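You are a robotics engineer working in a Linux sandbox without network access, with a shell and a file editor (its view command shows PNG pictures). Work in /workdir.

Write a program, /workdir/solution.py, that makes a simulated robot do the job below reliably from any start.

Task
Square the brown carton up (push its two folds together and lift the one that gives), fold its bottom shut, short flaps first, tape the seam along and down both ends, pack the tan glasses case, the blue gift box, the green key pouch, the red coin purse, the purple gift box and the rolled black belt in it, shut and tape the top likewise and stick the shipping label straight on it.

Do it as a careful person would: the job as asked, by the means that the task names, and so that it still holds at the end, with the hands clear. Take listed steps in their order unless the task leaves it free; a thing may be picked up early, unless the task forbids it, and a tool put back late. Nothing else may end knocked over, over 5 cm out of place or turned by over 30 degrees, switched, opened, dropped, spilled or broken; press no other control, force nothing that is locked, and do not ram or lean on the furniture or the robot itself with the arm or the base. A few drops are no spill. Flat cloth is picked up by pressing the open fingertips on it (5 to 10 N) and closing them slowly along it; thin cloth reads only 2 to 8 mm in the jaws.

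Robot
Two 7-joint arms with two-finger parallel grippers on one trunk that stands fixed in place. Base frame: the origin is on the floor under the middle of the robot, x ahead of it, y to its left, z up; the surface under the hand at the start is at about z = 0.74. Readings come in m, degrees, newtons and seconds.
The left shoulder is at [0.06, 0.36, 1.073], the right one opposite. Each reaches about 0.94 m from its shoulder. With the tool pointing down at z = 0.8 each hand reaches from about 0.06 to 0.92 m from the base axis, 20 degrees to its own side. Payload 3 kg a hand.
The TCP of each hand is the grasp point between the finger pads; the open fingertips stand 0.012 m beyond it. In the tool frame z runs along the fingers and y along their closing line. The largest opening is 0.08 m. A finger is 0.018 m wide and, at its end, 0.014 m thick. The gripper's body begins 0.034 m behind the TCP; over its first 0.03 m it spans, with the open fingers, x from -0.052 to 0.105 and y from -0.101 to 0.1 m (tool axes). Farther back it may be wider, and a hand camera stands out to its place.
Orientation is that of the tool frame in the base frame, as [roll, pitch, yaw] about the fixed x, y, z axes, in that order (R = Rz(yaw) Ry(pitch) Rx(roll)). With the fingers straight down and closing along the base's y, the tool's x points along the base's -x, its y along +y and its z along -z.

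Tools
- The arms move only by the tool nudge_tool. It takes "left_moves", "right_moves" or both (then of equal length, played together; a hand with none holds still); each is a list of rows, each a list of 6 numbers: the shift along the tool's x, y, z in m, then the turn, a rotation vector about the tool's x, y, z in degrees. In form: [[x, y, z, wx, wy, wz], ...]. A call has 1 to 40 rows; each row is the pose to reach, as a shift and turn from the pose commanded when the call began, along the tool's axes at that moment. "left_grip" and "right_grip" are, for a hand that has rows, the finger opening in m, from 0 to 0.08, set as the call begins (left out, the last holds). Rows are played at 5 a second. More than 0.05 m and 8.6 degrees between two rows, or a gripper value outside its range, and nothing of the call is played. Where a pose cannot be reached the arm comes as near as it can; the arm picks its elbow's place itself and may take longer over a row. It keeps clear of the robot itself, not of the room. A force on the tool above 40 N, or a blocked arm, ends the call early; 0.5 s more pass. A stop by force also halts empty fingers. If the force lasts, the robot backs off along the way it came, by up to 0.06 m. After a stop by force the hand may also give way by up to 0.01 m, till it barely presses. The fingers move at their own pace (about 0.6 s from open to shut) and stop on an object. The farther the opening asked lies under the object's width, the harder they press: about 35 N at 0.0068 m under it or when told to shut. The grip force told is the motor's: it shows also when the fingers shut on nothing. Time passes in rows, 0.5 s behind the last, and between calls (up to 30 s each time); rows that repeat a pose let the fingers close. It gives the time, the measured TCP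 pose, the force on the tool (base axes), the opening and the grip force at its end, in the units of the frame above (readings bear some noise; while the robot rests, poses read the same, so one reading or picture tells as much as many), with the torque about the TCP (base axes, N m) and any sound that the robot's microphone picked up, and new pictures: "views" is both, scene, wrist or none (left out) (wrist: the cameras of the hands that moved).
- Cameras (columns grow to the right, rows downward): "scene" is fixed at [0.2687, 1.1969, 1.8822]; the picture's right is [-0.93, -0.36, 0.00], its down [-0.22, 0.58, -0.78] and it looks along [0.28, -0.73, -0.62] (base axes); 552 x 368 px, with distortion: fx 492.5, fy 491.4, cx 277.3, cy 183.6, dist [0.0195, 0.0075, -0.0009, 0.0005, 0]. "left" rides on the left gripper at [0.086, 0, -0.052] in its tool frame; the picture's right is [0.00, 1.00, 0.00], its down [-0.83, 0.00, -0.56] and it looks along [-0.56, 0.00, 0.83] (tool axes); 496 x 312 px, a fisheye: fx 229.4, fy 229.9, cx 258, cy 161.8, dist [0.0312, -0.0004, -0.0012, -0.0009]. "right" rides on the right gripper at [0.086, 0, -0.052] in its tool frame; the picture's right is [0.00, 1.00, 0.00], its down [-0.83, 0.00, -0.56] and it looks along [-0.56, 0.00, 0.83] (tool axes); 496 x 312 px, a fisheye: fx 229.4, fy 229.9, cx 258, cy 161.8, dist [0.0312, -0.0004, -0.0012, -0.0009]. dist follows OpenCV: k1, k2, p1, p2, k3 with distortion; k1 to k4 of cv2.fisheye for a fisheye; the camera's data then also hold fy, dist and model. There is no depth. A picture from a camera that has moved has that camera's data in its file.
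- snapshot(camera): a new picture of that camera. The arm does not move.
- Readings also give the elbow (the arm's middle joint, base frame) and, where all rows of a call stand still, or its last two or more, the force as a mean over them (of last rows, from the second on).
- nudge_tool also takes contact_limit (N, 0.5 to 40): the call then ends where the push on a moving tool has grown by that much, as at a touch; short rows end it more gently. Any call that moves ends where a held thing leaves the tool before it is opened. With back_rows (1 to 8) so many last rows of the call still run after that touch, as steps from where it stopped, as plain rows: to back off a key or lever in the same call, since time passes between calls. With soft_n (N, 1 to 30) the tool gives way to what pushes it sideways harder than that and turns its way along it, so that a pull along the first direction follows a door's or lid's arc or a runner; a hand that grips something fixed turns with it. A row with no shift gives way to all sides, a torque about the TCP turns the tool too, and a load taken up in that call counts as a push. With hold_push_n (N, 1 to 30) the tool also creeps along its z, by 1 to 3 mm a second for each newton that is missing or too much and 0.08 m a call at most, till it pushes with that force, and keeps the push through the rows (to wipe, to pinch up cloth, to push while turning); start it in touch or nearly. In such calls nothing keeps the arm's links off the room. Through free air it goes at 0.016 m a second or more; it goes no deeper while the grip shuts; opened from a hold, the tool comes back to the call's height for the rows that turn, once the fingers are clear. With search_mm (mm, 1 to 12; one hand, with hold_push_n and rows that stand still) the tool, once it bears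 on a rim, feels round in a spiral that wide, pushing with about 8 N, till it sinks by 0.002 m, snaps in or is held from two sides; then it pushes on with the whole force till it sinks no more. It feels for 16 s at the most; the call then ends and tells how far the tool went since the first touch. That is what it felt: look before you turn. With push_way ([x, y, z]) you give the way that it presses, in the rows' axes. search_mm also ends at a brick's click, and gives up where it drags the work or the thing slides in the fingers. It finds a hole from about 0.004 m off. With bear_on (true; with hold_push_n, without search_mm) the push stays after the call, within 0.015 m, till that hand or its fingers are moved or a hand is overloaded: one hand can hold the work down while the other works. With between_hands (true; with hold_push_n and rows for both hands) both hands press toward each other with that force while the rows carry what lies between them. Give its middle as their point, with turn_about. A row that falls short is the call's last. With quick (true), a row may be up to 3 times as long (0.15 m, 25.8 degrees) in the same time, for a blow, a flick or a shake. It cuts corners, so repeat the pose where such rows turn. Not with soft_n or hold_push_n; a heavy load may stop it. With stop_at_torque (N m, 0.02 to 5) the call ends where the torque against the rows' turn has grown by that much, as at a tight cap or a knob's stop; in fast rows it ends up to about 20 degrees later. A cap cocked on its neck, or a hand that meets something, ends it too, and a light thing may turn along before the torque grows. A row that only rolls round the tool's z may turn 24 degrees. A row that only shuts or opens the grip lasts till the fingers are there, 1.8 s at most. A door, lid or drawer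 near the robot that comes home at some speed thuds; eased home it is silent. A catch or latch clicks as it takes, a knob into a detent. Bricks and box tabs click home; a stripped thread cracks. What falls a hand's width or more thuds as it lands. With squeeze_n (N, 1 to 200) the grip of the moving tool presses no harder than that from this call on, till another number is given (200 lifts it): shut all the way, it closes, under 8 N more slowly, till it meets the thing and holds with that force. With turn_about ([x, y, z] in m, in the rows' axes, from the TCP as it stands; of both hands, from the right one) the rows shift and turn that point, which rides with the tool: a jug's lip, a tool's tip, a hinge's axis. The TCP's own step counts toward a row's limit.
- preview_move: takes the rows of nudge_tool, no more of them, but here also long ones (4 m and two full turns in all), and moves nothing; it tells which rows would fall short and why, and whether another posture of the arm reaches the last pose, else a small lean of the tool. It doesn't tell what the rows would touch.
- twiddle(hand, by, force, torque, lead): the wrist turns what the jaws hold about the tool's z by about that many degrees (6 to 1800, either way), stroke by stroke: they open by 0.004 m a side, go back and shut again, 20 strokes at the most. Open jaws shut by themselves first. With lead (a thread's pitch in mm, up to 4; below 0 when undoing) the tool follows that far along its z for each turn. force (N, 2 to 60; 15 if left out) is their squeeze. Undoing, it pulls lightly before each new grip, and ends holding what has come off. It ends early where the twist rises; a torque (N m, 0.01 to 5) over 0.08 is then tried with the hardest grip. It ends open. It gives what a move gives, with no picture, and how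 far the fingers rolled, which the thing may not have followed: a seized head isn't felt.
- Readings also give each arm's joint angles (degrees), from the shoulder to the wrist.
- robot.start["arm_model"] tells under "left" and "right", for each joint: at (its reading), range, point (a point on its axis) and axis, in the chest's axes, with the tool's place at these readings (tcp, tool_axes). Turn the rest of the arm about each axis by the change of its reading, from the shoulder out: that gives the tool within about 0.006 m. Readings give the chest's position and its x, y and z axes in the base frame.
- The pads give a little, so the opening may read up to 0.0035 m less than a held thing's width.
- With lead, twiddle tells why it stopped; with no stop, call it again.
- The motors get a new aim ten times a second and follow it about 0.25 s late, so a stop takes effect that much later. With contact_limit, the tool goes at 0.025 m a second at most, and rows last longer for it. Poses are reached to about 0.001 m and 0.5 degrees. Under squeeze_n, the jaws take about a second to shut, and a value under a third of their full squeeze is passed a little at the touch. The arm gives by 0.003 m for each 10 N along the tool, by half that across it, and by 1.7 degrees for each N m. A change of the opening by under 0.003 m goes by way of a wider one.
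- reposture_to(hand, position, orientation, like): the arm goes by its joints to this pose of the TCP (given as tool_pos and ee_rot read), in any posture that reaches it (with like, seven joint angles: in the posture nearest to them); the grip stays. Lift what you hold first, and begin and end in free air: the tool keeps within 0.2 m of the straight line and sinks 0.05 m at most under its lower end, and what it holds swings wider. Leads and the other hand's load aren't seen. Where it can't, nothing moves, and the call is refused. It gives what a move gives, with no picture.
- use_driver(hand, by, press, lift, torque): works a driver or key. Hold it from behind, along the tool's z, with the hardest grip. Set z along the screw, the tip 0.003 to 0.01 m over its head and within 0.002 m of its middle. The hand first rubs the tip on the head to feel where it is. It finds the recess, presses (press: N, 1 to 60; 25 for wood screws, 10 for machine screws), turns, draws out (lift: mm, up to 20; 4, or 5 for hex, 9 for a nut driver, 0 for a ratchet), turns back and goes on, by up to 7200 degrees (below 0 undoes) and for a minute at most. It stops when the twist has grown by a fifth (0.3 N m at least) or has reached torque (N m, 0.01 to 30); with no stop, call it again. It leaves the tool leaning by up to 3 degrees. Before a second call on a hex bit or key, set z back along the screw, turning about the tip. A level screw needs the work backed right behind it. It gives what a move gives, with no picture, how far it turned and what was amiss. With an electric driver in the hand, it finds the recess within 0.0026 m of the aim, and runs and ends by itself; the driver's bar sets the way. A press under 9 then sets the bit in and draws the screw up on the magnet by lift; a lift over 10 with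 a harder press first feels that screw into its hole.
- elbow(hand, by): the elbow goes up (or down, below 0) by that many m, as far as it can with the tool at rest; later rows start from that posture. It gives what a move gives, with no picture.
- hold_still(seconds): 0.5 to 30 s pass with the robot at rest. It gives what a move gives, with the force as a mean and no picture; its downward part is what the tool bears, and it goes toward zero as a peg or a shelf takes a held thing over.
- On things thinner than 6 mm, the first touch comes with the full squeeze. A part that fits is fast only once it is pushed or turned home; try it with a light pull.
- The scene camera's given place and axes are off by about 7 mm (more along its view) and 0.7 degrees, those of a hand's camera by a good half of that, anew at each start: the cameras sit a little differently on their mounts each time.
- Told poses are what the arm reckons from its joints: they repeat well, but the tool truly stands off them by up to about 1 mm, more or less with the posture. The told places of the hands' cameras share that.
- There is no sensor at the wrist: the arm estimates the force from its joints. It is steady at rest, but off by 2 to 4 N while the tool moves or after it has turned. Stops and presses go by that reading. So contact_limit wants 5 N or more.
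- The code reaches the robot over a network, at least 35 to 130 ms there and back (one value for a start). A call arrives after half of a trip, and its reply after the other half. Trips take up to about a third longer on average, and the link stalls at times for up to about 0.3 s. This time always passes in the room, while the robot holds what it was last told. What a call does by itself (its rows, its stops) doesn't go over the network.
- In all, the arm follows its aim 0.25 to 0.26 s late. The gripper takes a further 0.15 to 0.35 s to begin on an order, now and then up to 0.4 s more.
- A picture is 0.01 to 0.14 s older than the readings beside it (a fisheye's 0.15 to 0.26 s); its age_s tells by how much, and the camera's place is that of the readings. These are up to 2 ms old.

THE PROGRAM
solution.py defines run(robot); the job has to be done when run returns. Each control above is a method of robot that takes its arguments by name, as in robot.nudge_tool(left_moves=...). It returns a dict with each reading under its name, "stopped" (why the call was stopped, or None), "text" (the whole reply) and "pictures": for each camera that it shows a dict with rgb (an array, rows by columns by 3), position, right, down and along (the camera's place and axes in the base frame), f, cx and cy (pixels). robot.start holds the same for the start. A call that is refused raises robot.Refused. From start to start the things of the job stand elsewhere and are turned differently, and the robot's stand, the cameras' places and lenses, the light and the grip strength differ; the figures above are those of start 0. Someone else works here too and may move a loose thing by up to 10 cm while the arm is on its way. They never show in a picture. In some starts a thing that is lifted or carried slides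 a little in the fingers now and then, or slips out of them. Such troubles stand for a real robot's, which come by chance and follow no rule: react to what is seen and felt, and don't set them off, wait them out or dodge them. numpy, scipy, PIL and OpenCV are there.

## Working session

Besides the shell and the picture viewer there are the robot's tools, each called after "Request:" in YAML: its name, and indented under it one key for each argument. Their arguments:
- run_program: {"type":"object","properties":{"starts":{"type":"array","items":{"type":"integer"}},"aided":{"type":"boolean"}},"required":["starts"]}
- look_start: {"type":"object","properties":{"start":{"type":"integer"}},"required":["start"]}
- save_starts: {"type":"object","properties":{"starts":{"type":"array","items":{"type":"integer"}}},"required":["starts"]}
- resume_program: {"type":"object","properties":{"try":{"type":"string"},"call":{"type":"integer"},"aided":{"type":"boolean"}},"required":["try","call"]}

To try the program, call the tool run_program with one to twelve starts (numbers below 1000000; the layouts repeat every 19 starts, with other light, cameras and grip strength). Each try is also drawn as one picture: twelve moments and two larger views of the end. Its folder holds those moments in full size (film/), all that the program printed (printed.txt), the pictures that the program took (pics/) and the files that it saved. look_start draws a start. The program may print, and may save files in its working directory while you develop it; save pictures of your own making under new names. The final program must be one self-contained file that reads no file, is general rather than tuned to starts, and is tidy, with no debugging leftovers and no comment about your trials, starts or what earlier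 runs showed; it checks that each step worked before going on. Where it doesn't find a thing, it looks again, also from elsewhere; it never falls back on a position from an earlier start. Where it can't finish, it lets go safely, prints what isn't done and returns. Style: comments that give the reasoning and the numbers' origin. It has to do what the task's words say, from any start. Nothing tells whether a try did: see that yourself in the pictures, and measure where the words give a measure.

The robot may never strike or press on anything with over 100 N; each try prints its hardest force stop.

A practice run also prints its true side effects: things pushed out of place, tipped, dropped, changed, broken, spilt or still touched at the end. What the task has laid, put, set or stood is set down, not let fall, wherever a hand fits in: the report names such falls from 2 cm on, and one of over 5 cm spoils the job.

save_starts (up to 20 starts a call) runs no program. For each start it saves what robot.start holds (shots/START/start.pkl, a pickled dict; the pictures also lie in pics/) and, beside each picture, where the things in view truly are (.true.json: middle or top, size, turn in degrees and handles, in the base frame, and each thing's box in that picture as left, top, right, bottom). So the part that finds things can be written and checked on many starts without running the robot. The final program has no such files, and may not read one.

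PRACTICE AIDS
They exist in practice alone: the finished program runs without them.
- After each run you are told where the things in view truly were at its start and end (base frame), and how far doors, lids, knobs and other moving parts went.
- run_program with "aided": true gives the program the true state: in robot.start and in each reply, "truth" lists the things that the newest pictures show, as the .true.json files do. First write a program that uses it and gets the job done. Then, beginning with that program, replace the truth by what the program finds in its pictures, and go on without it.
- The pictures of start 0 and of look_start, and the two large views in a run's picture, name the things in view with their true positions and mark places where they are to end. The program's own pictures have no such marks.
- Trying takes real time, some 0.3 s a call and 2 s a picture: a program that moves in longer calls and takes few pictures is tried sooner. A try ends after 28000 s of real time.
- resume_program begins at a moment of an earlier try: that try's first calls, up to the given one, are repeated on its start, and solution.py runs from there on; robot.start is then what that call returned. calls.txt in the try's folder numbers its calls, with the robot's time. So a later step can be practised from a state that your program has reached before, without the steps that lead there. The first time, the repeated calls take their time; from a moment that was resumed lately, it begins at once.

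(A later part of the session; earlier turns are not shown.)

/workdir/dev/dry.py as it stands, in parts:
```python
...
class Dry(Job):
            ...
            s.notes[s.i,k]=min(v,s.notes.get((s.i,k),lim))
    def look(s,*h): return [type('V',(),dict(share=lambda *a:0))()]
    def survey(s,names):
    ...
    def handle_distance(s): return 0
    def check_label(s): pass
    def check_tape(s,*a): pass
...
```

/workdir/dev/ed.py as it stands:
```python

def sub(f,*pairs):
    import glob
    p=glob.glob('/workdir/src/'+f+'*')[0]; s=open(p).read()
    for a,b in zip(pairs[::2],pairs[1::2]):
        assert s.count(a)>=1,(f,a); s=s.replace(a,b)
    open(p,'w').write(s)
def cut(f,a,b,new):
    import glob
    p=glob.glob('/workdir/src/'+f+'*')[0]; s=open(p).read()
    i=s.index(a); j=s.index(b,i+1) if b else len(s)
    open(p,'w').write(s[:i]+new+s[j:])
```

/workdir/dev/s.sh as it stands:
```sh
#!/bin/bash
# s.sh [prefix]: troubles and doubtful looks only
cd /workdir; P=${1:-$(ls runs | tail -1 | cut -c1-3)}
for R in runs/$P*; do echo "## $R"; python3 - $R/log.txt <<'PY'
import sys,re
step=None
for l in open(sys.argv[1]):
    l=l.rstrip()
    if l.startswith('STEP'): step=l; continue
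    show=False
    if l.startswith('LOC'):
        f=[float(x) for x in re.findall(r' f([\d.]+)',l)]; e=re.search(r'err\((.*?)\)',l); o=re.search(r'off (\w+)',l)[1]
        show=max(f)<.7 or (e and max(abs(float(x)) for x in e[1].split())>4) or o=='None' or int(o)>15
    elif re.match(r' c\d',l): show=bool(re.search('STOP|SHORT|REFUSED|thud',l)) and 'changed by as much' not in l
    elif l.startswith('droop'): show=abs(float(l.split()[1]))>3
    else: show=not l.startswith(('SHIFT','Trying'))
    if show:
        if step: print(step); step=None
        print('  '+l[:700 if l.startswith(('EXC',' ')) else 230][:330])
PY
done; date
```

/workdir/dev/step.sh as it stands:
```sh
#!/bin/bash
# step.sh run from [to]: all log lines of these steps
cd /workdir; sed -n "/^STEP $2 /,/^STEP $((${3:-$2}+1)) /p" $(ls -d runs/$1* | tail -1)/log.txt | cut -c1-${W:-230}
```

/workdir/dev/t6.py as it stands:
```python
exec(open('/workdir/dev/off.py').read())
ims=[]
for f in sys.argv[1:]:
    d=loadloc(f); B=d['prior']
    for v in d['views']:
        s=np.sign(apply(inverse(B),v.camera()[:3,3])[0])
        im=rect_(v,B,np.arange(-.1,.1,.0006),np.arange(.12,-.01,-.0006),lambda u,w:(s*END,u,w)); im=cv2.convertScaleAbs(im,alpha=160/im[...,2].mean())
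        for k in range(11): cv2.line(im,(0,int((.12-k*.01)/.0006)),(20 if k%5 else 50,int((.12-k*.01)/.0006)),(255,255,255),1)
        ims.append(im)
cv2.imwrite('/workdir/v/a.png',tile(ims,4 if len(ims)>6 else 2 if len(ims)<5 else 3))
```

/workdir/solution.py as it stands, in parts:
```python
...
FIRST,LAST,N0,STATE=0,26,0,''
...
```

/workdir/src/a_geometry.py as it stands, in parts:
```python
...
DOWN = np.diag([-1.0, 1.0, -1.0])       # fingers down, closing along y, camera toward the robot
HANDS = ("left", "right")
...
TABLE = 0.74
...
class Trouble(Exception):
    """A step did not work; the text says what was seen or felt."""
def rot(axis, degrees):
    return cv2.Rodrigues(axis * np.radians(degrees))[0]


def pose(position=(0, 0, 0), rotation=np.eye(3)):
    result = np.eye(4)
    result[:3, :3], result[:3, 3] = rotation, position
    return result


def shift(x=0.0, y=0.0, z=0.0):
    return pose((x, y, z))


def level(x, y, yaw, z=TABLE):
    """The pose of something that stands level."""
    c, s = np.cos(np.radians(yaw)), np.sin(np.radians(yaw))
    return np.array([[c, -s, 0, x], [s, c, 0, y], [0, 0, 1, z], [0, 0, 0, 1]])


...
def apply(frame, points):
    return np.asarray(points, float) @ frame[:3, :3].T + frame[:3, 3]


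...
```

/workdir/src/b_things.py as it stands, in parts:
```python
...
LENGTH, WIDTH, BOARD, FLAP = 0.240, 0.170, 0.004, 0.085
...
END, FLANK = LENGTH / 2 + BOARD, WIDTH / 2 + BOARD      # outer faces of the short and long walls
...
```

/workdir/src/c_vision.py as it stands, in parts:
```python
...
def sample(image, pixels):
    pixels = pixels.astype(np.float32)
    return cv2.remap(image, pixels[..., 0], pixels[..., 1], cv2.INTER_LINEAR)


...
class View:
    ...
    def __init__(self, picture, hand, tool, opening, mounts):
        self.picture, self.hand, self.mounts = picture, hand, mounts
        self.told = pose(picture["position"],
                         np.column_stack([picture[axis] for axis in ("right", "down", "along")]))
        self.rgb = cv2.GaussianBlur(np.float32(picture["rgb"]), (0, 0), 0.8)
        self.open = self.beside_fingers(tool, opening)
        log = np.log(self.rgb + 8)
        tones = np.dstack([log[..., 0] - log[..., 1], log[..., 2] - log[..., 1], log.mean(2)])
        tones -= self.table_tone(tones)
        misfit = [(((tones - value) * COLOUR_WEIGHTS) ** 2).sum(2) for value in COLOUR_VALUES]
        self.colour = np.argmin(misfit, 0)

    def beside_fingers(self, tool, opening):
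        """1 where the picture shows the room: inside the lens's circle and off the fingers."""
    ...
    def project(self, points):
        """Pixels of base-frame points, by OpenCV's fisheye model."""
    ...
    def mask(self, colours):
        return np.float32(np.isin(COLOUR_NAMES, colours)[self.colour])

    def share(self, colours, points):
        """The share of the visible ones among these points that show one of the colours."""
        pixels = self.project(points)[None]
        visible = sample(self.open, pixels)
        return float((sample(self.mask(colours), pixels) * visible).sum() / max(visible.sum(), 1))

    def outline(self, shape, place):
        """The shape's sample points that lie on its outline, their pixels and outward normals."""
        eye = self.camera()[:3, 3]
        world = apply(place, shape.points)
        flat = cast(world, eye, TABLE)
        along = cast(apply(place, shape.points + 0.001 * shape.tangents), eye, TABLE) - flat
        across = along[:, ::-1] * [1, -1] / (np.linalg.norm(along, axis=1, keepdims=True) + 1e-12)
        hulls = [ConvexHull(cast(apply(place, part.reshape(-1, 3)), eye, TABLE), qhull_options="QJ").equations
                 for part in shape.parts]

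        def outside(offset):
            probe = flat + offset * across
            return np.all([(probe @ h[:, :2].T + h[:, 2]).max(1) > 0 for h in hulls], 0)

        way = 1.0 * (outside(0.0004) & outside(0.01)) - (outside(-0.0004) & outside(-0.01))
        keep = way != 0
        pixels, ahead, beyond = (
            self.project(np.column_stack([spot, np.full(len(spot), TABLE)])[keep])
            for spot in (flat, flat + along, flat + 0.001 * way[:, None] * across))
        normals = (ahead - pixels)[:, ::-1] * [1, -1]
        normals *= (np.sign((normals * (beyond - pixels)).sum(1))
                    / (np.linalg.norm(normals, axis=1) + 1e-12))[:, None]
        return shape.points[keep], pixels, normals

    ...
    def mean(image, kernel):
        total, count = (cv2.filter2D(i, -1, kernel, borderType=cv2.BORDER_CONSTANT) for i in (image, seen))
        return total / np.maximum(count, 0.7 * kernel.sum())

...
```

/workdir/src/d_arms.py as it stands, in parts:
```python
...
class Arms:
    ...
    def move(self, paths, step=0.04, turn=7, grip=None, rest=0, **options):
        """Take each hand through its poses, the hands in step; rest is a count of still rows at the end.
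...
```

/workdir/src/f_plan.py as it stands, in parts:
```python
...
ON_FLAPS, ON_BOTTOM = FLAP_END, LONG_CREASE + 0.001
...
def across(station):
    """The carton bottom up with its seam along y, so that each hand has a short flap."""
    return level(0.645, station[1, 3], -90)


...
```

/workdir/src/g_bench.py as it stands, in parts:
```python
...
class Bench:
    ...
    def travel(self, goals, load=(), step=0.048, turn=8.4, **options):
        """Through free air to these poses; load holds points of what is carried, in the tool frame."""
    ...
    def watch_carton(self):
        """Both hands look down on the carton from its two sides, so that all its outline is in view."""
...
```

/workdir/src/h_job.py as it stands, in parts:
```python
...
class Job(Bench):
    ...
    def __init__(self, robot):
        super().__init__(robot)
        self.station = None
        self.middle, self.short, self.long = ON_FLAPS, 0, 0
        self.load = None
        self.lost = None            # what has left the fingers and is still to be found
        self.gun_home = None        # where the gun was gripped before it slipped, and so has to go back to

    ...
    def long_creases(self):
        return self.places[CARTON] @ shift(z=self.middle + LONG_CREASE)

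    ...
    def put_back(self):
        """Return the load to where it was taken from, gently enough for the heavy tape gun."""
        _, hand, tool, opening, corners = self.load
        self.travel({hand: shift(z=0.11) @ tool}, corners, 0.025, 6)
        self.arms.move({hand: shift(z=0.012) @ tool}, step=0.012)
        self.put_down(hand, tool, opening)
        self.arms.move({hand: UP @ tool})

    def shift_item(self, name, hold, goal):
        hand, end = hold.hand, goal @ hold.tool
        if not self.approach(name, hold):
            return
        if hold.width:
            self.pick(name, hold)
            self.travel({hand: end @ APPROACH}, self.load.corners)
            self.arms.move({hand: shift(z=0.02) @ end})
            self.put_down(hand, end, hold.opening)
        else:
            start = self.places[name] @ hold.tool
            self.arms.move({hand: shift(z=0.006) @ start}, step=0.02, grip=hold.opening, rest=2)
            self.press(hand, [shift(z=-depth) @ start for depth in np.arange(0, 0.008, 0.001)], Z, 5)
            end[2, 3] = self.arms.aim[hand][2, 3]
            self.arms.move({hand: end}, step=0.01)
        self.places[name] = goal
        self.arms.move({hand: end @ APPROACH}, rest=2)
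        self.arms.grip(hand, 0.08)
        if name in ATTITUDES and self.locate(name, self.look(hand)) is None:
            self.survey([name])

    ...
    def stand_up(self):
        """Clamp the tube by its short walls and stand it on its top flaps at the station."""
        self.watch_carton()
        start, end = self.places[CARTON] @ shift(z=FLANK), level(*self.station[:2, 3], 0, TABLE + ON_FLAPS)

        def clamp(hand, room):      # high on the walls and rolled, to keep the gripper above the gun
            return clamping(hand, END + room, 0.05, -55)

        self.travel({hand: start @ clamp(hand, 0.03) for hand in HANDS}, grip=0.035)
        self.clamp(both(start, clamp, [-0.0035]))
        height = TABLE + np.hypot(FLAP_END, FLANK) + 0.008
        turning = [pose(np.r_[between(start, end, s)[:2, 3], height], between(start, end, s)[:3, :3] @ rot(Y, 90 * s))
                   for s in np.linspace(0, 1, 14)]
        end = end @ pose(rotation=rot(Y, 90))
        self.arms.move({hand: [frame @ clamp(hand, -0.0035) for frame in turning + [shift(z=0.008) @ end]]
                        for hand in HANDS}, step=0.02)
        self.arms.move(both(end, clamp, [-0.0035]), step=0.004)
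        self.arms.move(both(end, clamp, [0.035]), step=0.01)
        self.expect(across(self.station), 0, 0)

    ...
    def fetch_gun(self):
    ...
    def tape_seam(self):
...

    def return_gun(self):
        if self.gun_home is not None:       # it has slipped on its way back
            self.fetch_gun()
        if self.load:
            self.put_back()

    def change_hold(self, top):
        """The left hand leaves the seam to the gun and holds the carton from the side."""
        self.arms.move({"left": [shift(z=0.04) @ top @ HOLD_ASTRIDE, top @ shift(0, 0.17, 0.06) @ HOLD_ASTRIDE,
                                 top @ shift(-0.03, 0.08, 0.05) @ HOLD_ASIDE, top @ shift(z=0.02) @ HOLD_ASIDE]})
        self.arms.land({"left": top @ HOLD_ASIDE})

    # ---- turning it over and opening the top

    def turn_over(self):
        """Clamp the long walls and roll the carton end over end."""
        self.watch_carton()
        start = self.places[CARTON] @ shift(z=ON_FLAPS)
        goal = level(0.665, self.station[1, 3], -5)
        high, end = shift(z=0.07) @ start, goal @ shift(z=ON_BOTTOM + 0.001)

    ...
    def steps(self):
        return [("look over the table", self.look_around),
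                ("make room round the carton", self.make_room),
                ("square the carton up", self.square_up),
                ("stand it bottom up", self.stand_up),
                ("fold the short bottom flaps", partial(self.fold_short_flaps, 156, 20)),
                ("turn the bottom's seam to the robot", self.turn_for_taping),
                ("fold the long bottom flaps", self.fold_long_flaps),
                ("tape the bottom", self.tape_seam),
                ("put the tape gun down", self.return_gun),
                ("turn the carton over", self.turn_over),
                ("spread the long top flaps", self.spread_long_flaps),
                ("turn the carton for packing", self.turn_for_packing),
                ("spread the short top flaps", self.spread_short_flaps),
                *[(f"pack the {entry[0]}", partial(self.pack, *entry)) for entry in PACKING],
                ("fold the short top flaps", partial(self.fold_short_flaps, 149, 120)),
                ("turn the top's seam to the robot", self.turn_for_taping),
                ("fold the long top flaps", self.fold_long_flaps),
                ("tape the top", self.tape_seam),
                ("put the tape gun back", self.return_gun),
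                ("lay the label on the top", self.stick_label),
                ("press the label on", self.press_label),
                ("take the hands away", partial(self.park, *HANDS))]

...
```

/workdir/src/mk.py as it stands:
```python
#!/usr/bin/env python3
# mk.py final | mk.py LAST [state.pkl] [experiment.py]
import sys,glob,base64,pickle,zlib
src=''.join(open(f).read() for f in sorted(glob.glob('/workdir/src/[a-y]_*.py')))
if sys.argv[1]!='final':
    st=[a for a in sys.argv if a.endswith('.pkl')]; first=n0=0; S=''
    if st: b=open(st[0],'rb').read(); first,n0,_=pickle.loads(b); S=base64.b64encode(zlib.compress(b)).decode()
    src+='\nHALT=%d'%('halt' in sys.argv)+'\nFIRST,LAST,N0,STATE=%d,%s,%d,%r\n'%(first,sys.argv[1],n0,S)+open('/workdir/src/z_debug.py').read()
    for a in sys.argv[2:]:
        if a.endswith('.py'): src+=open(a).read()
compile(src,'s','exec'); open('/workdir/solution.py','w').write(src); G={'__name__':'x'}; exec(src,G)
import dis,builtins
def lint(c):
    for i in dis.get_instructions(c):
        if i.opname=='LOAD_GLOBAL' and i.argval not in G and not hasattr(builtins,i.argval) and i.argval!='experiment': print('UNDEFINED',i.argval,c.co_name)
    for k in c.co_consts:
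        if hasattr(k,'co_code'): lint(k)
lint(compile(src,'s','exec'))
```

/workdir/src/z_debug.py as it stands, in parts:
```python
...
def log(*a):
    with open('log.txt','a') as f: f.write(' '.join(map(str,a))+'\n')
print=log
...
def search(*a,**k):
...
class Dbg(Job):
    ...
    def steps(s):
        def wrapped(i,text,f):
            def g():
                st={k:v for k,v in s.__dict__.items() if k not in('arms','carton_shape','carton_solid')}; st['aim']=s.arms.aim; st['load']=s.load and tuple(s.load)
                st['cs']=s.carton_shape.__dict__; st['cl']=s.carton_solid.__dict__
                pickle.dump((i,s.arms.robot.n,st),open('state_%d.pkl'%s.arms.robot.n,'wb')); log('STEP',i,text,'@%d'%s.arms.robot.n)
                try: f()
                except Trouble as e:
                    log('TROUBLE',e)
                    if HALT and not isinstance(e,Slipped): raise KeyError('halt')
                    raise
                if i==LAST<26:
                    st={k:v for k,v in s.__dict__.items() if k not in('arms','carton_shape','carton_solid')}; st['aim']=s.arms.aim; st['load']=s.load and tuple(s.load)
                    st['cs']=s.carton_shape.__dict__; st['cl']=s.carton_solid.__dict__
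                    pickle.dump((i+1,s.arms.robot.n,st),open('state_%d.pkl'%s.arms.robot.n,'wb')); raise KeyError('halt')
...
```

Request:
run_program:
  starts: [175,178]
  aided: true

```text
start 175: the program ran to its end; ended at 1204 s after 458 calls; force stops 1, the hardest at 40 N; side effects: none; picture: runs/062_start175/film.png
truly, at the start (base frame, m): brown carton middle [0.652, 0.251, 0.742], turned -68.0 degrees; tan glasses case middle [0.719, 0.694, 0.756], turned -99.0 degrees; brown carton inside top [0.61, 0.234, 0.828], turned -68.0 degrees; blue gift box middle [0.772, -0.292, 0.751], turned 25.0 degrees; green key pouch middle [0.603, -0.247, 0.751], turned -114.0 degrees; red coin purse middle [0.626, 0.457, 0.752], turned 143.0 degrees; purple gift box middle [0.926, -0.238, 0.754], turned 44.0 degrees; rolled black belt middle [0.87, 0.68, 0.755], turned 101.0 degrees; shipping label middle [0.839, 0.538, 0.815], turned -97.0 degrees; brown carton left bottom flap middle [0.555, 0.249, 0.749], turned to 0.0 degrees (shut 90.0, open 0.0); brown carton left wall middle [0.638, 0.283, 0.749], turned to 2.0 degrees (shut 90.0, open 0.0); brown carton back bottom flap middle [0.629, 0.058, 0.752], turned to 0.0 degrees (shut 90.0, open 0.0); brown carton right bottom flap middle [0.646, 0.027, 0.745], turned to -0.0 degrees (shut 90.0, open 0.0); brown carton front bottom flap middle [0.565, 0.215, 0.742], turned to 0.0 degrees (shut 90.0, open 0.0); brown carton left top flap middle [0.721, 0.317, 0.749], turned to 0.0 degrees (shut 90.0, open 0.0); brown carton front top flap middle [0.738, 0.286, 0.742], turned to 0.0 degrees (shut 90.0, open 0.0)
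truly, at the end (base frame, m): brown carton middle [0.615, 0.071, 0.792], turned 173.0 degrees; shipping label middle [0.621, 0.114, 0.845], turned -96.0 degrees; brown carton back top flap middle [0.625, 0.201, 0.843], turned to 90.0 degrees (shut 90.0, open 0.0); brown carton right top flap middle [0.545, 0.167, 0.839], turned to 89.9 degrees (shut 90.0, open 0.0); brown carton back wall middle [0.63, 0.244, 0.792], turned to 91.6 degrees (shut 90.0, open 0.0); brown carton right wall middle [0.502, 0.171, 0.792], turned to 88.4 degrees (shut 90.0, open 0.0); brown carton front top flap middle [0.62, 0.114, 0.843], turned to 90.2 degrees (shut 90.0, open 0.0); brown carton left top flap middle [0.701, 0.147, 0.839], turned to 89.9 degrees (shut 90.0, open 0.0); brown carton left wall middle [0.744, 0.143, 0.792], turned to 88.4 degrees (shut 90.0, open 0.0)
truly, parts that move: brown carton left bottom flap turns from 90 (shut) to 0 (open) degrees: 0 at the start, 0 to 150.4 on the way, 89.7 at the end; brown carton left wall turns from 90 (shut) to 0 (open) degrees: 2 at the start, 2 to 131.8 on the way, 88.4 at the end; brown carton back bottom flap turns from 90 (shut) to 0 (open) degrees: 0 at the start, 0 to 90.2 on the way, 90 at the end; brown carton right bottom flap turns from 90 (shut) to 0 (open) degrees: -0 at the start, -0 to 149.6 on the way, 89.7 at the end; brown carton front bottom flap turns from 90 (shut) to 0 (open) degrees: 0 at the start, 0 to 90.3 on the way, 90 at the end; brown carton left top flap turns from 90 (shut) to 0 (open) degrees: 0 at the start, -68.1 to 142.7 on the way, 89.9 at the end; brown carton front top flap turns from 90 (shut) to 0 (open) degrees: 0 at the start, -66.8 to 90.3 on the way, 90.2 at the end; brown carton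 back wall turns from 90 (shut) to 0 (open) degrees: 178 at the start, 48.2 to 178 on the way, 91.6 at the end

start 178: the program ran to its end; ended at 1137 s after 429 calls; force stops 0; side effects: none; picture: runs/062_start178/film.png
truly, at the start (base frame, m): brown carton middle [0.648, 0.231, 0.742], turned -72.0 degrees; tan glasses case middle [0.84, 0.696, 0.756], turned -89.0 degrees; brown carton inside top [0.605, 0.217, 0.828], turned -72.0 degrees; blue gift box middle [0.772, -0.286, 0.751], turned -13.0 degrees; green key pouch middle [0.649, -0.262, 0.751], turned -54.0 degrees; red coin purse middle [0.608, 0.428, 0.752], turned -59.0 degrees; purple gift box middle [0.935, -0.232, 0.754], turned -110.0 degrees; rolled black belt middle [0.664, 0.572, 0.755], turned -11.0 degrees; shipping label middle [0.873, 0.543, 0.815], turned -118.0 degrees; brown carton left bottom flap middle [0.552, 0.237, 0.749], turned to 0.0 degrees (shut 90.0, open 0.0); brown carton left wall middle [0.637, 0.264, 0.749], turned to 2.0 degrees (shut 90.0, open 0.0); brown carton front bottom flap middle [0.558, 0.202, 0.742], turned to 0.0 degrees (shut 90.0, open 0.0); brown carton back bottom flap middle [0.61, 0.04, 0.752], turned to 0.0 degrees (shut 90.0, open 0.0); brown carton left top flap middle [0.723, 0.291, 0.749], turned to 0.0 degrees (shut 90.0, open 0.0); brown carton front top flap middle [0.737, 0.259, 0.742], turned to 0.0 degrees (shut 90.0, open 0.0); brown carton back wall middle [0.699, 0.069, 0.752], turned to 178.0 degrees (shut 90.0, open 0.0)
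truly, at the end (base frame, m): brown carton middle [0.623, 0.041, 0.792], turned 173.0 degrees; shipping label middle [0.628, 0.083, 0.845], turned -97.0 degrees; brown carton back top flap middle [0.633, 0.171, 0.843], turned to 89.8 degrees (shut 90.0, open 0.0); brown carton back wall middle [0.638, 0.214, 0.792], turned to 91.8 degrees (shut 90.0, open 0.0); brown carton right top flap middle [0.552, 0.138, 0.839], turned to 89.9 degrees (shut 90.0, open 0.0); brown carton right wall middle [0.509, 0.142, 0.792], turned to 88.2 degrees (shut 90.0, open 0.0); brown carton front top flap middle [0.628, 0.084, 0.843], turned to 90.2 degrees (shut 90.0, open 0.0); brown carton left top flap middle [0.708, 0.117, 0.839], turned to 89.9 degrees (shut 90.0, open 0.0); brown carton left wall middle [0.751, 0.114, 0.792], turned to 88.2 degrees (shut 90.0, open 0.0)
truly, parts that move: brown carton left bottom flap turns from 90 (shut) to 0 (open) degrees: 0 at the start, 0 to 149.1 on the way, 89.7 at the end; brown carton left wall turns from 90 (shut) to 0 (open) degrees: 2 at the start, 2 to 132.2 on the way, 88.2 at the end; brown carton front bottom flap turns from 90 (shut) to 0 (open) degrees: 0 at the start, -0.1 to 90.3 on the way, 90 at the end; brown carton back bottom flap turns from 90 (shut) to 0 (open) degrees: 0 at the start, 0 to 90.2 on the way, 90 at the end; brown carton left top flap turns from 90 (shut) to 0 (open) degrees: 0 at the start, -67.7 to 142.7 on the way, 89.9 at the end; brown carton front top flap turns from 90 (shut) to 0 (open) degrees: 0 at the start, -66.9 to 90.3 on the way, 90.2 at the end; brown carton back wall turns from 90 (shut) to 0 (open) degrees: 178 at the start, 47.8 to 178 on the way, 91.8 at the end; brown carton right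 bottom flap turns from 90 (shut) to 0 (open) degrees: -0 at the start, -0 to 150 on the way, 89.7 at the end
```

```bash
cd /workdir; dev/s.sh
```

```text
## runs/062_start175
STEP 0 look over the table @0
  SURVEY 6 cart(0 -1 0) tape(0 -0 1) ship(-1 -0 -0) gree(-0 0 -0) red (-1 0 -1) tan (-1 0 -0) purp(-1 1 -0) blue(0 0 0) roll(-1 -1 -0)
STEP 1 make room round the carton @9
   c19 t48 |L 626 459 776 F-1,-1,2 w3  STOP stopped in row 2 (left hand): the force on the tool passed its limit at 40 N (the readings are from after the stop); the commanded pose is now the measured one
  TROUBLE a move was stopped: stopped in row 2 (left hand): the force on the tool passed its limit at 40 N (the readings are from after the stop); the commanded pose is now the measured one
STEP 4 fold the short bottom flaps @75
  LOC carton (618 160 -89.5) err(1 -1 0) off 27 f0.88
STEP 13 pack the blue gift box @193
  INSIDE 0.75
STEP 14 pack the red coin purse @212
  INSIDE 1.11
STEP 15 pack the green key pouch @232
  INSIDE 0.96
STEP 16 pack the tan glasses case @251
  INSIDE 4.25
STEP 17 pack the purple gift box @266
  INSIDE 1.00
STEP 18 pack the rolled black belt @298
  INSIDE 1.55
STEP 25 press the label on @438
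  label f1.00
STEP 26 take the hands away @456
  Done.
  END @458
## runs/062_start178
STEP 0 look over the table @0
  SURVEY 6 cart(0 -1 -0) tape(0 1 -0) ship(1 1 0) gree(0 1 -0) red (0 0 -0) tan (0 1 -0) purp(-1 1 -0) blue(-0 0 0) roll(1 -1 -0)
STEP 4 fold the short bottom flaps @43
  LOC carton (626 131 -89.3) err(1 -0 -0) off 20 f0.96
STEP 13 pack the blue gift box @162
  INSIDE 0.69
STEP 14 pack the red coin purse @181
  INSIDE 1.10
STEP 15 pack the green key pouch @201
  INSIDE 0.96
STEP 16 pack the tan glasses case @220
  INSIDE 4.19
STEP 17 pack the purple gift box @248
  INSIDE 0.93
STEP 18 pack the rolled black belt @277
  INSIDE 1.63
STEP 19 fold the short top flaps @292
  LOC carton (595 104 -92.9) err(0 6 1) off 2 f0.89
STEP 20 turn the top's seam to the robot @303
  LOC carton (596 105 -93.3) err(1 6 -0) off 2 f0.85
STEP 24 lay the label on the top @377
  LOC carton (634 129 -6.8) off 1 f0.68 s0.96 f0.67 f0.24 f0.63 f0.13
STEP 25 press the label on @409
  label f1.00
STEP 26 take the hands away @427
  Done.
  END @429
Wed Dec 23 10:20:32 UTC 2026
```

```bash
cd /workdir; W=110 dev/step.sh 062_start175 1 | head -28; for s in 175 178; do echo $s; for k in 7 22; do W=110 dev/step.sh 062_start$s $k | grep -E 'rip|w.*snap' | sed 's/|R.* w[0-9.]* //' | tr '\n' ';'; echo; done; done; ls runs/062_start175/loc_* | tr '\n' ' ' | sed 's,runs/062_start175/,,g'; grep STEP runs/062_start17[58]/log.txt | grep -E 'STEP (9|10|12|19|24|25|26) '
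```

```text
STEP 1 make room round the carton @9
SHIFT red coin purse left slide 686 492 740
 c10 t36 |L 560 380 1080 F2,2,1 w80 |R 560 -380 1080 F-1,-2,0 w80 
 c11 t38 reposture_to |R 560 -380 1080 F-2,-1,-1 w80 
 c12 t40 |L 625 458 846 F2,0,0 w80 
LOC red (624 459 -38.0) err(-2 2 -1) off 1 f1.00
 c14 t43 |L 625 458 782 F0,1,1 w4 
 c15 t43 |L 625 458 782 F0,1,1 w4 
 c16 t45 |L 625 458 776 F0,1,3 w4 
 c17 t46 |L 625 458 776 F0,1,4 w4 
 c18 t47 |L 625 458 776 F-1,1,6 w4 
 c19 t48 |L 626 459 776 F-1,-1,2 w3  STOP stopped in row 2 (left hand): the force on the tool passed its limit
TROUBLE a move was stopped: stopped in row 2 (left hand): the force on the tool passed its limit at 40 N (the 
Trying to make room round the carton: a move was stopped: stopped in row 2 (left hand): the force on the tool 
 c20 t49 |L 626 459 776 F2,0,6 w3 
 c21 t50 |L 626 459 776 F2,0,6 w3 
 c22 t50 |L 625 459 776 F1,0,4 w3 
 c23 t52 |L 625 459 782 F0,0,-1 w4 
 c24 t52 |L 625 459 782 F0,0,-1 w4 
 c25 t54 |L 625 457 846 F0,1,0 w80 
 c26 t57 |L 559 380 1079 F1,2,0 w80 
 c27 t62 |L 654 361 1040 F1,-2,3 w80 |R 653 -19 1040 F-2,-3,0 w80 
LOC carton (683 173 22.3) err(-1 1 0) off 2 f0.92
STEP 1 make room round the carton @29
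SHIFT red coin purse left slide 685 494 740
 c30 t68 |L 560 380 1079 F0,2,1 w80 |R 560 -380 1080 F-1,1,0 w80 
 c31 t71 |L 623 459 846 F0,2,0 w80 
LOC red (623 458 -37.9) err(-1 1 0) off 2 f1.00
175
 c122 t354 rip; c123 t356 rip; c134 t372 rip; c136 t375 rip, rip; c139 t390 rip, rip, rip, rip, rip; c145 t400 rip; c147 t403 rip; c149 t406 snap;
 c374 t1019 rip; c375 t1021 rip; c384 t1035 rip; c385 t1037 rip, rip; c388 t1052 rip, rip, rip, rip; c393 t1061 rip; c395 t1064 rip; c398 t1068 snap;
178
 c91 t308 rip; c92 t310 rip; c102 t325 rip; c103 t327 rip, rip; c106 t341 rip, rip, rip, rip, rip; c112 t352 rip; c115 t356 rip; c118 t360 snap;
 c342 t949 rip; c343 t951 rip; c353 t966 rip; c355 t970 rip, rip; c358 t984 rip, rip, rip, rip; c363 t994 rip; c367 t998 rip; c369 t1002 snap;
loc_105.pkl loc_110.pkl loc_13.pkl loc_160.pkl loc_172.pkl loc_179.pkl loc_189.pkl loc_196.pkl loc_202.pkl loc_216.pkl loc_222.pkl loc_235.pkl loc_241.pkl loc_254.pkl loc_260.pkl loc_269.pkl loc_272.pkl loc_283.pkl loc_286.pkl loc_29.pkl loc_292.pkl loc_301.pkl loc_310.pkl loc_313.pkl loc_319.pkl loc_32.pkl loc_328.pkl loc_339.pkl loc_349.pkl loc_357.pkl loc_362.pkl loc_409.pkl loc_41.pkl loc_413.pkl loc_424.pkl loc_44.pkl loc_454.pkl loc_51.pkl loc_54.pkl loc_70.pkl loc_78.pkl loc_86.pkl loc_97.pkl runs/062_start175/log.txt:STEP 9 turn the carton over @157
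runs/062_start175/log.txt:STEP 10 spread the long top flaps @168
runs/062_start175/log.txt:STEP 12 spread the short top flaps @186
runs/062_start175/log.txt:STEP 19 fold the short top flaps @325
runs/062_start175/log.txt:STEP 24 lay the label on the top @406
runs/062_start175/log.txt:STEP 25 press the label on @438
runs/062_start175/log.txt:STEP 26 take the hands away @456
runs/062_start178/log.txt:STEP 9 turn the carton over @126
runs/062_start178/log.txt:STEP 10 spread the long top flaps @137
runs/062_start178/log.txt:STEP 12 spread the short top flaps @155
runs/062_start178/log.txt:STEP 19 fold the short top flaps @292
runs/062_start178/log.txt:STEP 24 lay the label on the top @377
runs/062_start178/log.txt:STEP 25 press the label on @409
runs/062_start178/log.txt:STEP 26 take the hands away @427
```

View /workdir/runs/062_start175/film.png

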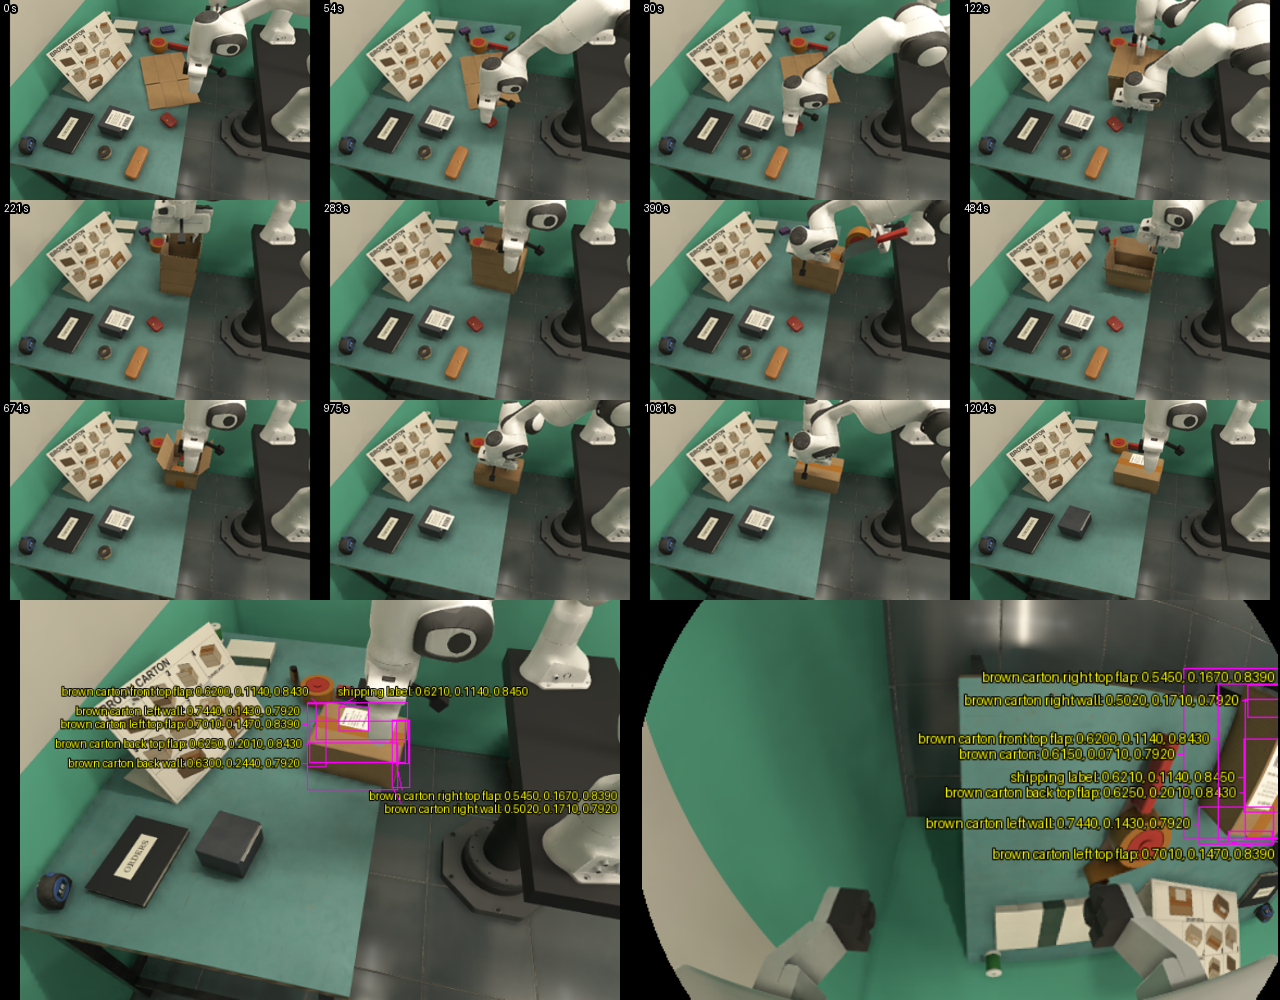

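```bash
cd /workdir; python3 dev/t6.py runs/062_start175/loc_189.pkl runs/062_start178/loc_158.pkl; cat dev/off.py | head -60
```

```text
# offline helpers: loads src modules
import sys,glob,re,json,time; sys.path.insert(0,'/workdir/dev')
for f in sorted(glob.glob('/workdir/src/[a-y]_*.py')): exec(compile(open(f).read(),f,'exec'))
from lay import things as things_
def loadpic(f):
    p=json.load(open(f[:-4]+'.json')); p={k:(np.array(v) if isinstance(v,list) else v) for k,v in p.items()}
    p['rgb']=cv2.imread(f)[...,::-1].copy(); return p
_C=pose([0.086,0,-0.052],np.array([[0,1,0],[-.8268,0,-.5625],[-.5625,0,.8268]]).T)
def loadview(f,mounts,opening=0.08):
    p=loadpic(f); told=pose(p['position'],np.column_stack([p[a] for a in('right','down','along')]))
    return View(p,'left' if 'left' in f else 'right',told@inverse(_C),opening,mounts)
def truth(s):
    d=things_(s%19); o={}
    extra={8:([0.798,-0.173],5),16:([0.777,-0.269],7)}
    if s%19 in extra: d['red tape gun']=dict(centre=extra[s%19][0],yaw=extra[s%19][1])
    L=lambda n,a=0: level(*d[n]['centre'][:2],d[n]['yaw']+a)
    for n in ATTITUDES: o[n]=L(n)
    o[GUN]=L('red tape gun')@shift(-.034,-.017); o[LABEL]=L('shipping label',90); o[CARTON]=L('brown carton',90)@shift(0,-.085)
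    return o
def yaw_(T): return np.degrees(np.arctan2(T[1,0],T[0,0]))
def draw(view,items,sc=2):
    im=cv2.resize(np.uint8(view.picture['rgb'][...,::-1]*(0.5+0.5*view.open[...,None])),None,fx=sc,fy=sc,interpolation=cv2.INTER_CUBIC)
    for sh,pl in items:
        for q in view.outline(sh,pl)[1]: cv2.circle(im,tuple(np.int32((q+.5)*sc)),1,(0,0,255),-1)
        for q in view.edges(sh,pl,2)[1]: cv2.circle(im,tuple(np.int32((q+.5)*sc)),1,(0,255,255),-1)
    return im[::-1,::-1]
def tile(ims,cols):
    ims=list(ims)
    while len(ims)%cols: ims.append(ims[0]*0)
    return np.vstack([np.hstack(ims[i:i+cols]) for i in range(0,len(ims),cols)])
_COL=dict(table=(140,140,60),wall=(60,160,60),card=(90,140,190),beige=(170,200,220),tan=(30,110,220),tape=(0,200,255),red=(0,0,255),blue=(255,80,0),green=(0,255,0),purple=(200,0,160),dark=(30,30,30),grey=(150,150,150),white=(255,255,255))
def classes(view,sc=1):
    return cv2.resize(np.uint8([_COL[n] for n in COLOUR_NAMES])[view.colour],None,fx=sc,fy=sc,interpolation=cv2.INTER_NEAREST)[::-1,::-1]
def state(f):
    import pickle; return pickle.load(open(f,'rb'))[2]
def loadloc(f):
    import pickle; d=pickle.load(open(f,'rb'))
    d['views']=[View(dict(p,rgb=cv2.imdecode(p['rgb'],1)),h,t,o,d['mounts']) for p,h,t,o in d['views']]; return d
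def rect_(view,frame,us,vs,f):
    U,V=np.meshgrid(us,vs); P=np.stack(np.broadcast_arrays(*f(U,V)),-1); return sample(np.uint8(view.picture['rgb'][...,::-1]),view.project(apply(frame,P)))
```

View /workdir/v/a.png

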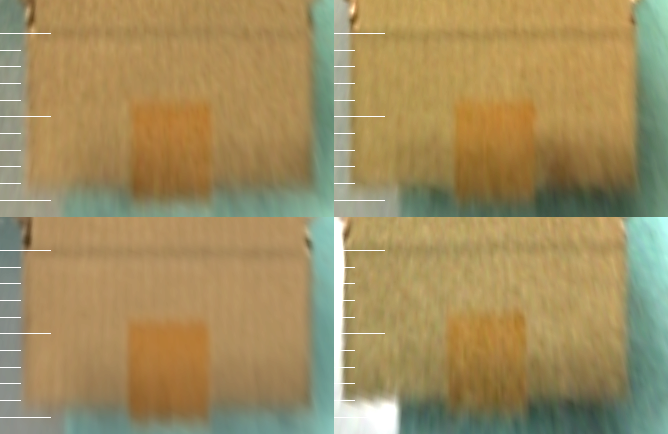

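```bash
cd /workdir; for r in runs/050* runs/06*; do echo -n "$r: "; sed -n '/^STEP 3 /,/^STEP 5 /p' $r/log.txt | grep LOC | sed 's/LOC carton//; s/err.*off/off/' | tr '\n' ' '; echo; done; W=130 dev/step.sh 062_start175 3; for r in runs/06[02]*; do echo -n "$r: "; grep -o -E '(lbf|rbf|ltf|rtf)=[0-9]+' $r/log.txt | tr '\n' ' '; echo; done
```

```text
runs/050_start116:  (619 -52 -0.7) off 2 f0.83  (646 1 -90.0) off 1 f0.97 
runs/050_start120:  (621 19 -0.5) off 3 f0.84  (645 1 -89.7) off 1 f0.96 
runs/050_start125:  (627 96 0.4) off 5 f0.90  (642 30 -90.0) off 1 f0.94 
runs/050_start129:  (623 -4 -0.7) off 5 f0.82  (645 -1 -89.2) off 2 f0.97 
runs/060_start133:  (617 -92 -5.9) off 4 f0.77  (645 0 -89.5) off 1 f0.92 
runs/060_start137: 
runs/060_start140:  (616 147 -14.5) off 4 f0.89  (626 131 -89.2) off 2 f0.94 
runs/060_start143:  (628 24 2.9) off 4 f0.86  (644 1 -90.2) off 2 f0.96 
runs/061_start156:  (620 228 2.4) off 3 f0.92  (621 161 -89.7) off 24 f0.96 
runs/061_start159:  (621 181 2.5) off 5 f0.86  (626 119 -90.3) off 19 f0.95 
runs/062_start175:  (619 217 0.6) off 4 f0.89  (618 160 -89.5) off 27 f0.88 
runs/062_start178:  (620 143 -14.4) off 4 f0.92  (626 131 -89.3) off 20 f0.96 
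STEP 3 stand it bottom up @67
 c68 t195 |L 589 410 1058 F1,-4,2 w80 |R 588 31 1058 F-2,-1,-2 w80 
 c69 snap bw=93 lw=87
 c70 snap rw=87
LOC carton (619 217 0.6) err(1 -1 -0) off 4 f0.89
 c71 t203 |L 616 383 879 F0,0,2 w35 |R 621 51 879 F5,3,-1 w35 
 c72 t205 |L 617 353 879 F-1,7,0 w35 |R 622 82 879 F5,-4,-1 w35 
 c73 t209 |L 671 296 884 F-3,5,2 w35 |R 672 24 883 F4,0,0 w35 
 c74 t210 |L 671 296 876 F-2,5,4 w35 |R 672 25 876 F1,-1,1 w35 
 c75 t212 |L 670 332 876 F-2,-2,-1 w35 |R 671 -11 876 F2,6,-1 w35 
STEP 4 fold the short bottom flaps @75
runs/060_start133: lbf=92 rbf=92 lbf=90 rbf=90 ltf=87 rtf=88 rtf=89 ltf=89 rtf=90 ltf=90 
runs/060_start137: 
runs/060_start140: rbf=91 lbf=92 
runs/060_start143: lbf=92 rbf=91 rbf=90 lbf=90 ltf=87 rtf=88 rtf=88 ltf=89 rtf=90 ltf=90 
runs/062_start175: lbf=92 rbf=91 lbf=90 rbf=90 ltf=87 rtf=87 rtf=88 ltf=88 rtf=90 ltf=90 
runs/062_start178: lbf=91 rbf=92 lbf=90 rbf=90 ltf=87 rtf=88 rtf=89 ltf=89 rtf=90 ltf=90 
```

```bash
cd /workdir; for r in runs/062*; do sed -n '/^STEP 12 /,/^STEP 20 /p' $r/log.txt | grep -E 'LOC carton|SHIFT' | sed 's/LOC carton//' ; done; W=130 dev/step.sh 062_start178 17 18 | cut -c1-100
```

```text
 (599 101 -91.6) err(0 3 0) off 3 f0.94
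 (599 101 -91.5) off 0 f0.81
 (598 103 -91.6) err(-1 3 0) off 3 f0.79
 (600 107 -91.8) err(1 2 1) off 4 f0.82
 (598 108 -91.8) err(-1 3 1) off 2 f0.85
SHIFT purple gift box right slide 780 -276 740
SHIFT purple gift box right slide 782 -276 740
 (600 104 -91.7) err(0 2 1) off 5 f0.81
SHIFT rolled black belt left slide 811 695 740
 (599 106 -91.8) off 2 f0.80
 (601 104 -92.1) err(1 2 1) off 2 f0.93
 (596 103 -92.0) off 7 f0.90
 (595 104 -91.7) off 2 f0.79
 (595 104 -91.8) err(0 4 1) off 1 f0.75
 (595 109 -92.2) err(-0 4 1) off 5 f0.79
SHIFT tan glasses case left slide 792 685 740
 (595 108 -92.2) err(-0 4 1) off 0 f0.79
SHIFT purple gift box right slide 854 -231 740
 (594 102 -92.6) err(-1 4 1) off 7 f0.78
 (594 103 -92.0) off 2 f0.79
 (595 104 -92.9) err(0 6 1) off 2 f0.89
STEP 17 pack the purple gift box @248
SHIFT purple gift box right slide 854 -231 740
 c249 t627 |L 560 380 1080 F-1,1,1 w80 
 c250 t633 |R 891 -218 840 F-1,0,0 w80 
LOC purple (935 -231 70.5) err(-0 1 0) off 1 f0.95
 c252 t635 |R 937 -217 792 F-1,0,0 w4 
 c253 t636 |R 937 -217 792 F-1,0,0 w4 
 c254 t637 |R 936 -217 786 F-1,0,1 w4 
 c255 t639 |R 937 -217 786 F0,0,2 w4 
 c256 t640 |R 937 -217 786 F-1,0,3 w4 
 c257 t641 |R 937 -217 786 F-1,0,4 w4 
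 c258 t642 |R 937 -217 785 F-2,0,5 w4 
 c259 t644 |R 858 -218 785 F4,0,6 w4 
 c260 t646 |R 812 -219 835 F-1,0,-1 w4 
 c261 t648 |R 812 -218 835 F0,0,-1 w80 
LOC purple (849 -233 69.9) err(1 0 -0) off 6 f0.97
 c263 t654 |R 561 -382 1080 F-1,-1,0 w80 
 c264 t659 |R 839 -256 830 F0,-2,0 w80 
LOC purple (848 -233 70.2) err(-0 0 0) off 1 f0.96
 c266 t660 |R 842 -250 801 F0,0,-1 w63 
 c267 t663 |R 845 -240 762 F-1,-1,0 w63 
 c268 t664 |R 846 -240 763 F1,-1,1 w45 
 c269 t666 |R 845 -240 832 F0,-1,0 w45 
 c270 t671 |R 603 108 1008 F1,0,0 w45 
LOC carton (594 102 -92.6) err(-1 4 1) off 7 f0.78
 c272 t673 |R 602 102 818 F0,0,0 w45 
 c273 t675 |R 602 106 798 F-1,1,0 w45  STOP stopped in row 4 (right hand): the force on the tool cha
 c274 t676 |R 602 106 798 F-1,0,0 w52 
 c275 t677 |R 603 105 831 F0,0,-1 w52 
 c276 t679 |R 603 101 1008 F-1,0,-1 w52 
INSIDE 0.93
STEP 18 pack the rolled black belt @277
 c278 t684 |R 558 -380 1079 F-1,-1,1 w80 
 c279 t687 |L 691 570 832 F0,-1,0 w80 
LOC rolled (663 573 -18.1) err(-1 1 -0) off 3 f1.00
 c281 t689 |L 681 572 803 F0,0,0 w74 
 c282 t691 |L 671 573 764 F0,0,0 w74 
 c283 t693 |L 671 573 764 F0,-1,0 w54 
 c284 t694 |L 671 572 834 F1,-1,-1 w54 
 c285 t699 |L 602 102 1008 F0,0,-1 w54 
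LOC carton (594 103 -92.0) off 2 f0.79
 c287 t701 |L 602 103 848 F0,0,1 w54 
 c288 t703 |L 602 103 828 F1,-1,-2 w54 
 c289 t704 |L 602 103 828 F0,-1,0 w62 
 c290 t705 |L 602 103 862 F0,0,-2 w62 
 c291 t707 |L 602 103 1009 F0,-2,-3 w62 
INSIDE 1.63
STEP 19 fold the short top flaps @292
```

```bash
cd /workdir; cat > /tmp/e.py <<'EOF'
exec(open('/workdir/dev/ed.py').read())
sub('c_','''        self.colour = np.argmin(misfit, 0)
''','''        self.colour = np.argmin(misfit, 0)
        self.warmth = tones[..., 0] - tones[..., 1]     # log red/blue
''')
cut('c_','    def share(self, colours, points):','    def outline(','''    def mean(self, image, points):
        """The mean of an image over the visible ones among these points."""
        pixels = self.project(points)[None]
        visible = sample(self.open, pixels)
        return float((sample(image, pixels) * visible).sum() / max(visible.sum(), 1))

    def share(self, colours, points):
        return self.mean(self.mask(colours), points)

''')
sub('h_','level(*self.station[:2, 3], 0, TABLE + ON_FLAPS)','level(*across(self.station)[:2, 3], 0, TABLE + ON_FLAPS)',
'self.arms.move({hand: end}, step=0.01)','self.arms.move({hand: end}, step=0.006)',
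'''                ("tape the bottom", self.tape_seam),
                ("put the tape gun down", self.return_gun),
''','''                ("tape the bottom", self.seal),
''','''                ("tape the top", self.tape_seam),
                ("put the tape gun back", self.return_gun),
''','''                ("tape the top", self.seal),
''',
'''        self.lost = None            #''','''        self.strip_cut = False      # a seam is taped, but the gun is not yet back
        self.lost = None            #''')
cut('h_','    def return_gun(self):','    def change_hold','')
sub('h_','''    # ---- turning it over''','''    def seal(self):
        if not self.strip_cut:
            self.tape_seam()
            self.strip_cut = True
        if self.gun_home is not None:       # the gun has slipped on its way back
            self.fetch_gun()
        if self.load:
            self.put_back()
        self.strip_cut = False
        for where, contrast in self.tape_contrasts().items():
            if contrast < 0.1:
                raise Trouble(f"no tape is seen on the {where}")

    def tape_contrasts(self):
        """How much warmer the strip looks than the card to both sides of it; tape gives about 0.4."""
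        self.watch_carton()
        top = self.long_creases()
        self.travel({"left": top @ pose((END + 0.03, 0.15, 0.06), rot(Z, -140) @ rot(Y, 8) @ DOWN),
                     "right": top @ pose((-END - 0.05, -0.1, 0.06), rot(Z, 30) @ DOWN)})
        far, near = self.look(*HANDS)

        def contrast(view, start, end):
            middle, *sides = (view.mean(view.warmth, apply(top @ shift(y=y), np.linspace(start, end, 20)))
                              for y in (0, -0.05, 0.05))
            return middle - np.mean(sides)

        return {"far wall": contrast(far, (END, 0, -0.015), (END, 0, -0.035)),
                "seam's far half": contrast(far, (0.02, 0.01, BOARD / 2), (0.11, 0.01, BOARD / 2)),
                "seam's near half": contrast(near, (-0.02, 0.01, BOARD / 2), (-0.11, 0.01, BOARD / 2)),
                "near wall": contrast(near, (-END, 0, -0.015), (-END, 0, -0.035))}

    # ---- turning it over''')
sub('z_','if i==LAST<26:','if i==LAST<24:','''    def check_label(s):''','''    def tape_contrasts(s):
        r=super().tape_contrasts(); log('TAPE',*['%.2f'%v for v in r.values()]); return r
    def check_label(s):''')
EOF
python3 /tmp/e.py; sed -i "s/dict(share=lambda \*a:0))()\]/dict(share=lambda *a:0,warmth=0,mean=lambda s,w,p,c=[0]:(c.append(0),len(c)%3==2)[1]))()]*len(h)/" dev/dry.py; OMP_NUM_THREADS=1 python3 dev/dry.py "range(19)"
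```

```text
0 st-0.00 sh5  
1 st-0.00 sh5  
2 st-0.00 sh2  
3 st-0.00 sh3  
4 st0.16 sh3  
5 st0.07 sh2  
6 st-0.00 sh3  
7 st0.12 sh2  
8 st0.04 sh2  
9 st0.01 sh4  
10 st-0.00 sh2 17:l shipping@pick92 0 
11 st0.03 sh3  
12 st0.03 sh2  
13 st0.01 sh3  
14 st0.04 sh2  
15 st-0.00 sh2  
16 st-0.00 sh1  
17 st0.05 sh4  
18 st-0.00 sh1  
```

```bash
cd /workdir; src/mk.py 24; python3 - <<'EOF'
s=open('/workdir/dev/s.sh').read()
s=s.replace("    else: show=not","    elif l.startswith('INSIDE'): show=float(l.split()[1])<.55\n    elif l.startswith('SURVEY') and step and step.startswith('STEP 0'): show=not l.startswith('SURVEY 6') or bool(re.search(r'[ (]-?([4-9]|\\d\\d)[ )]',l[9:]))\n    elif l.startswith(('TAPE','label','Done','END')): print('  '+l); continue\n    else: show=not")
open('/workdir/dev/s.sh','w').write(s)
EOF
```

```text
(no output)
```

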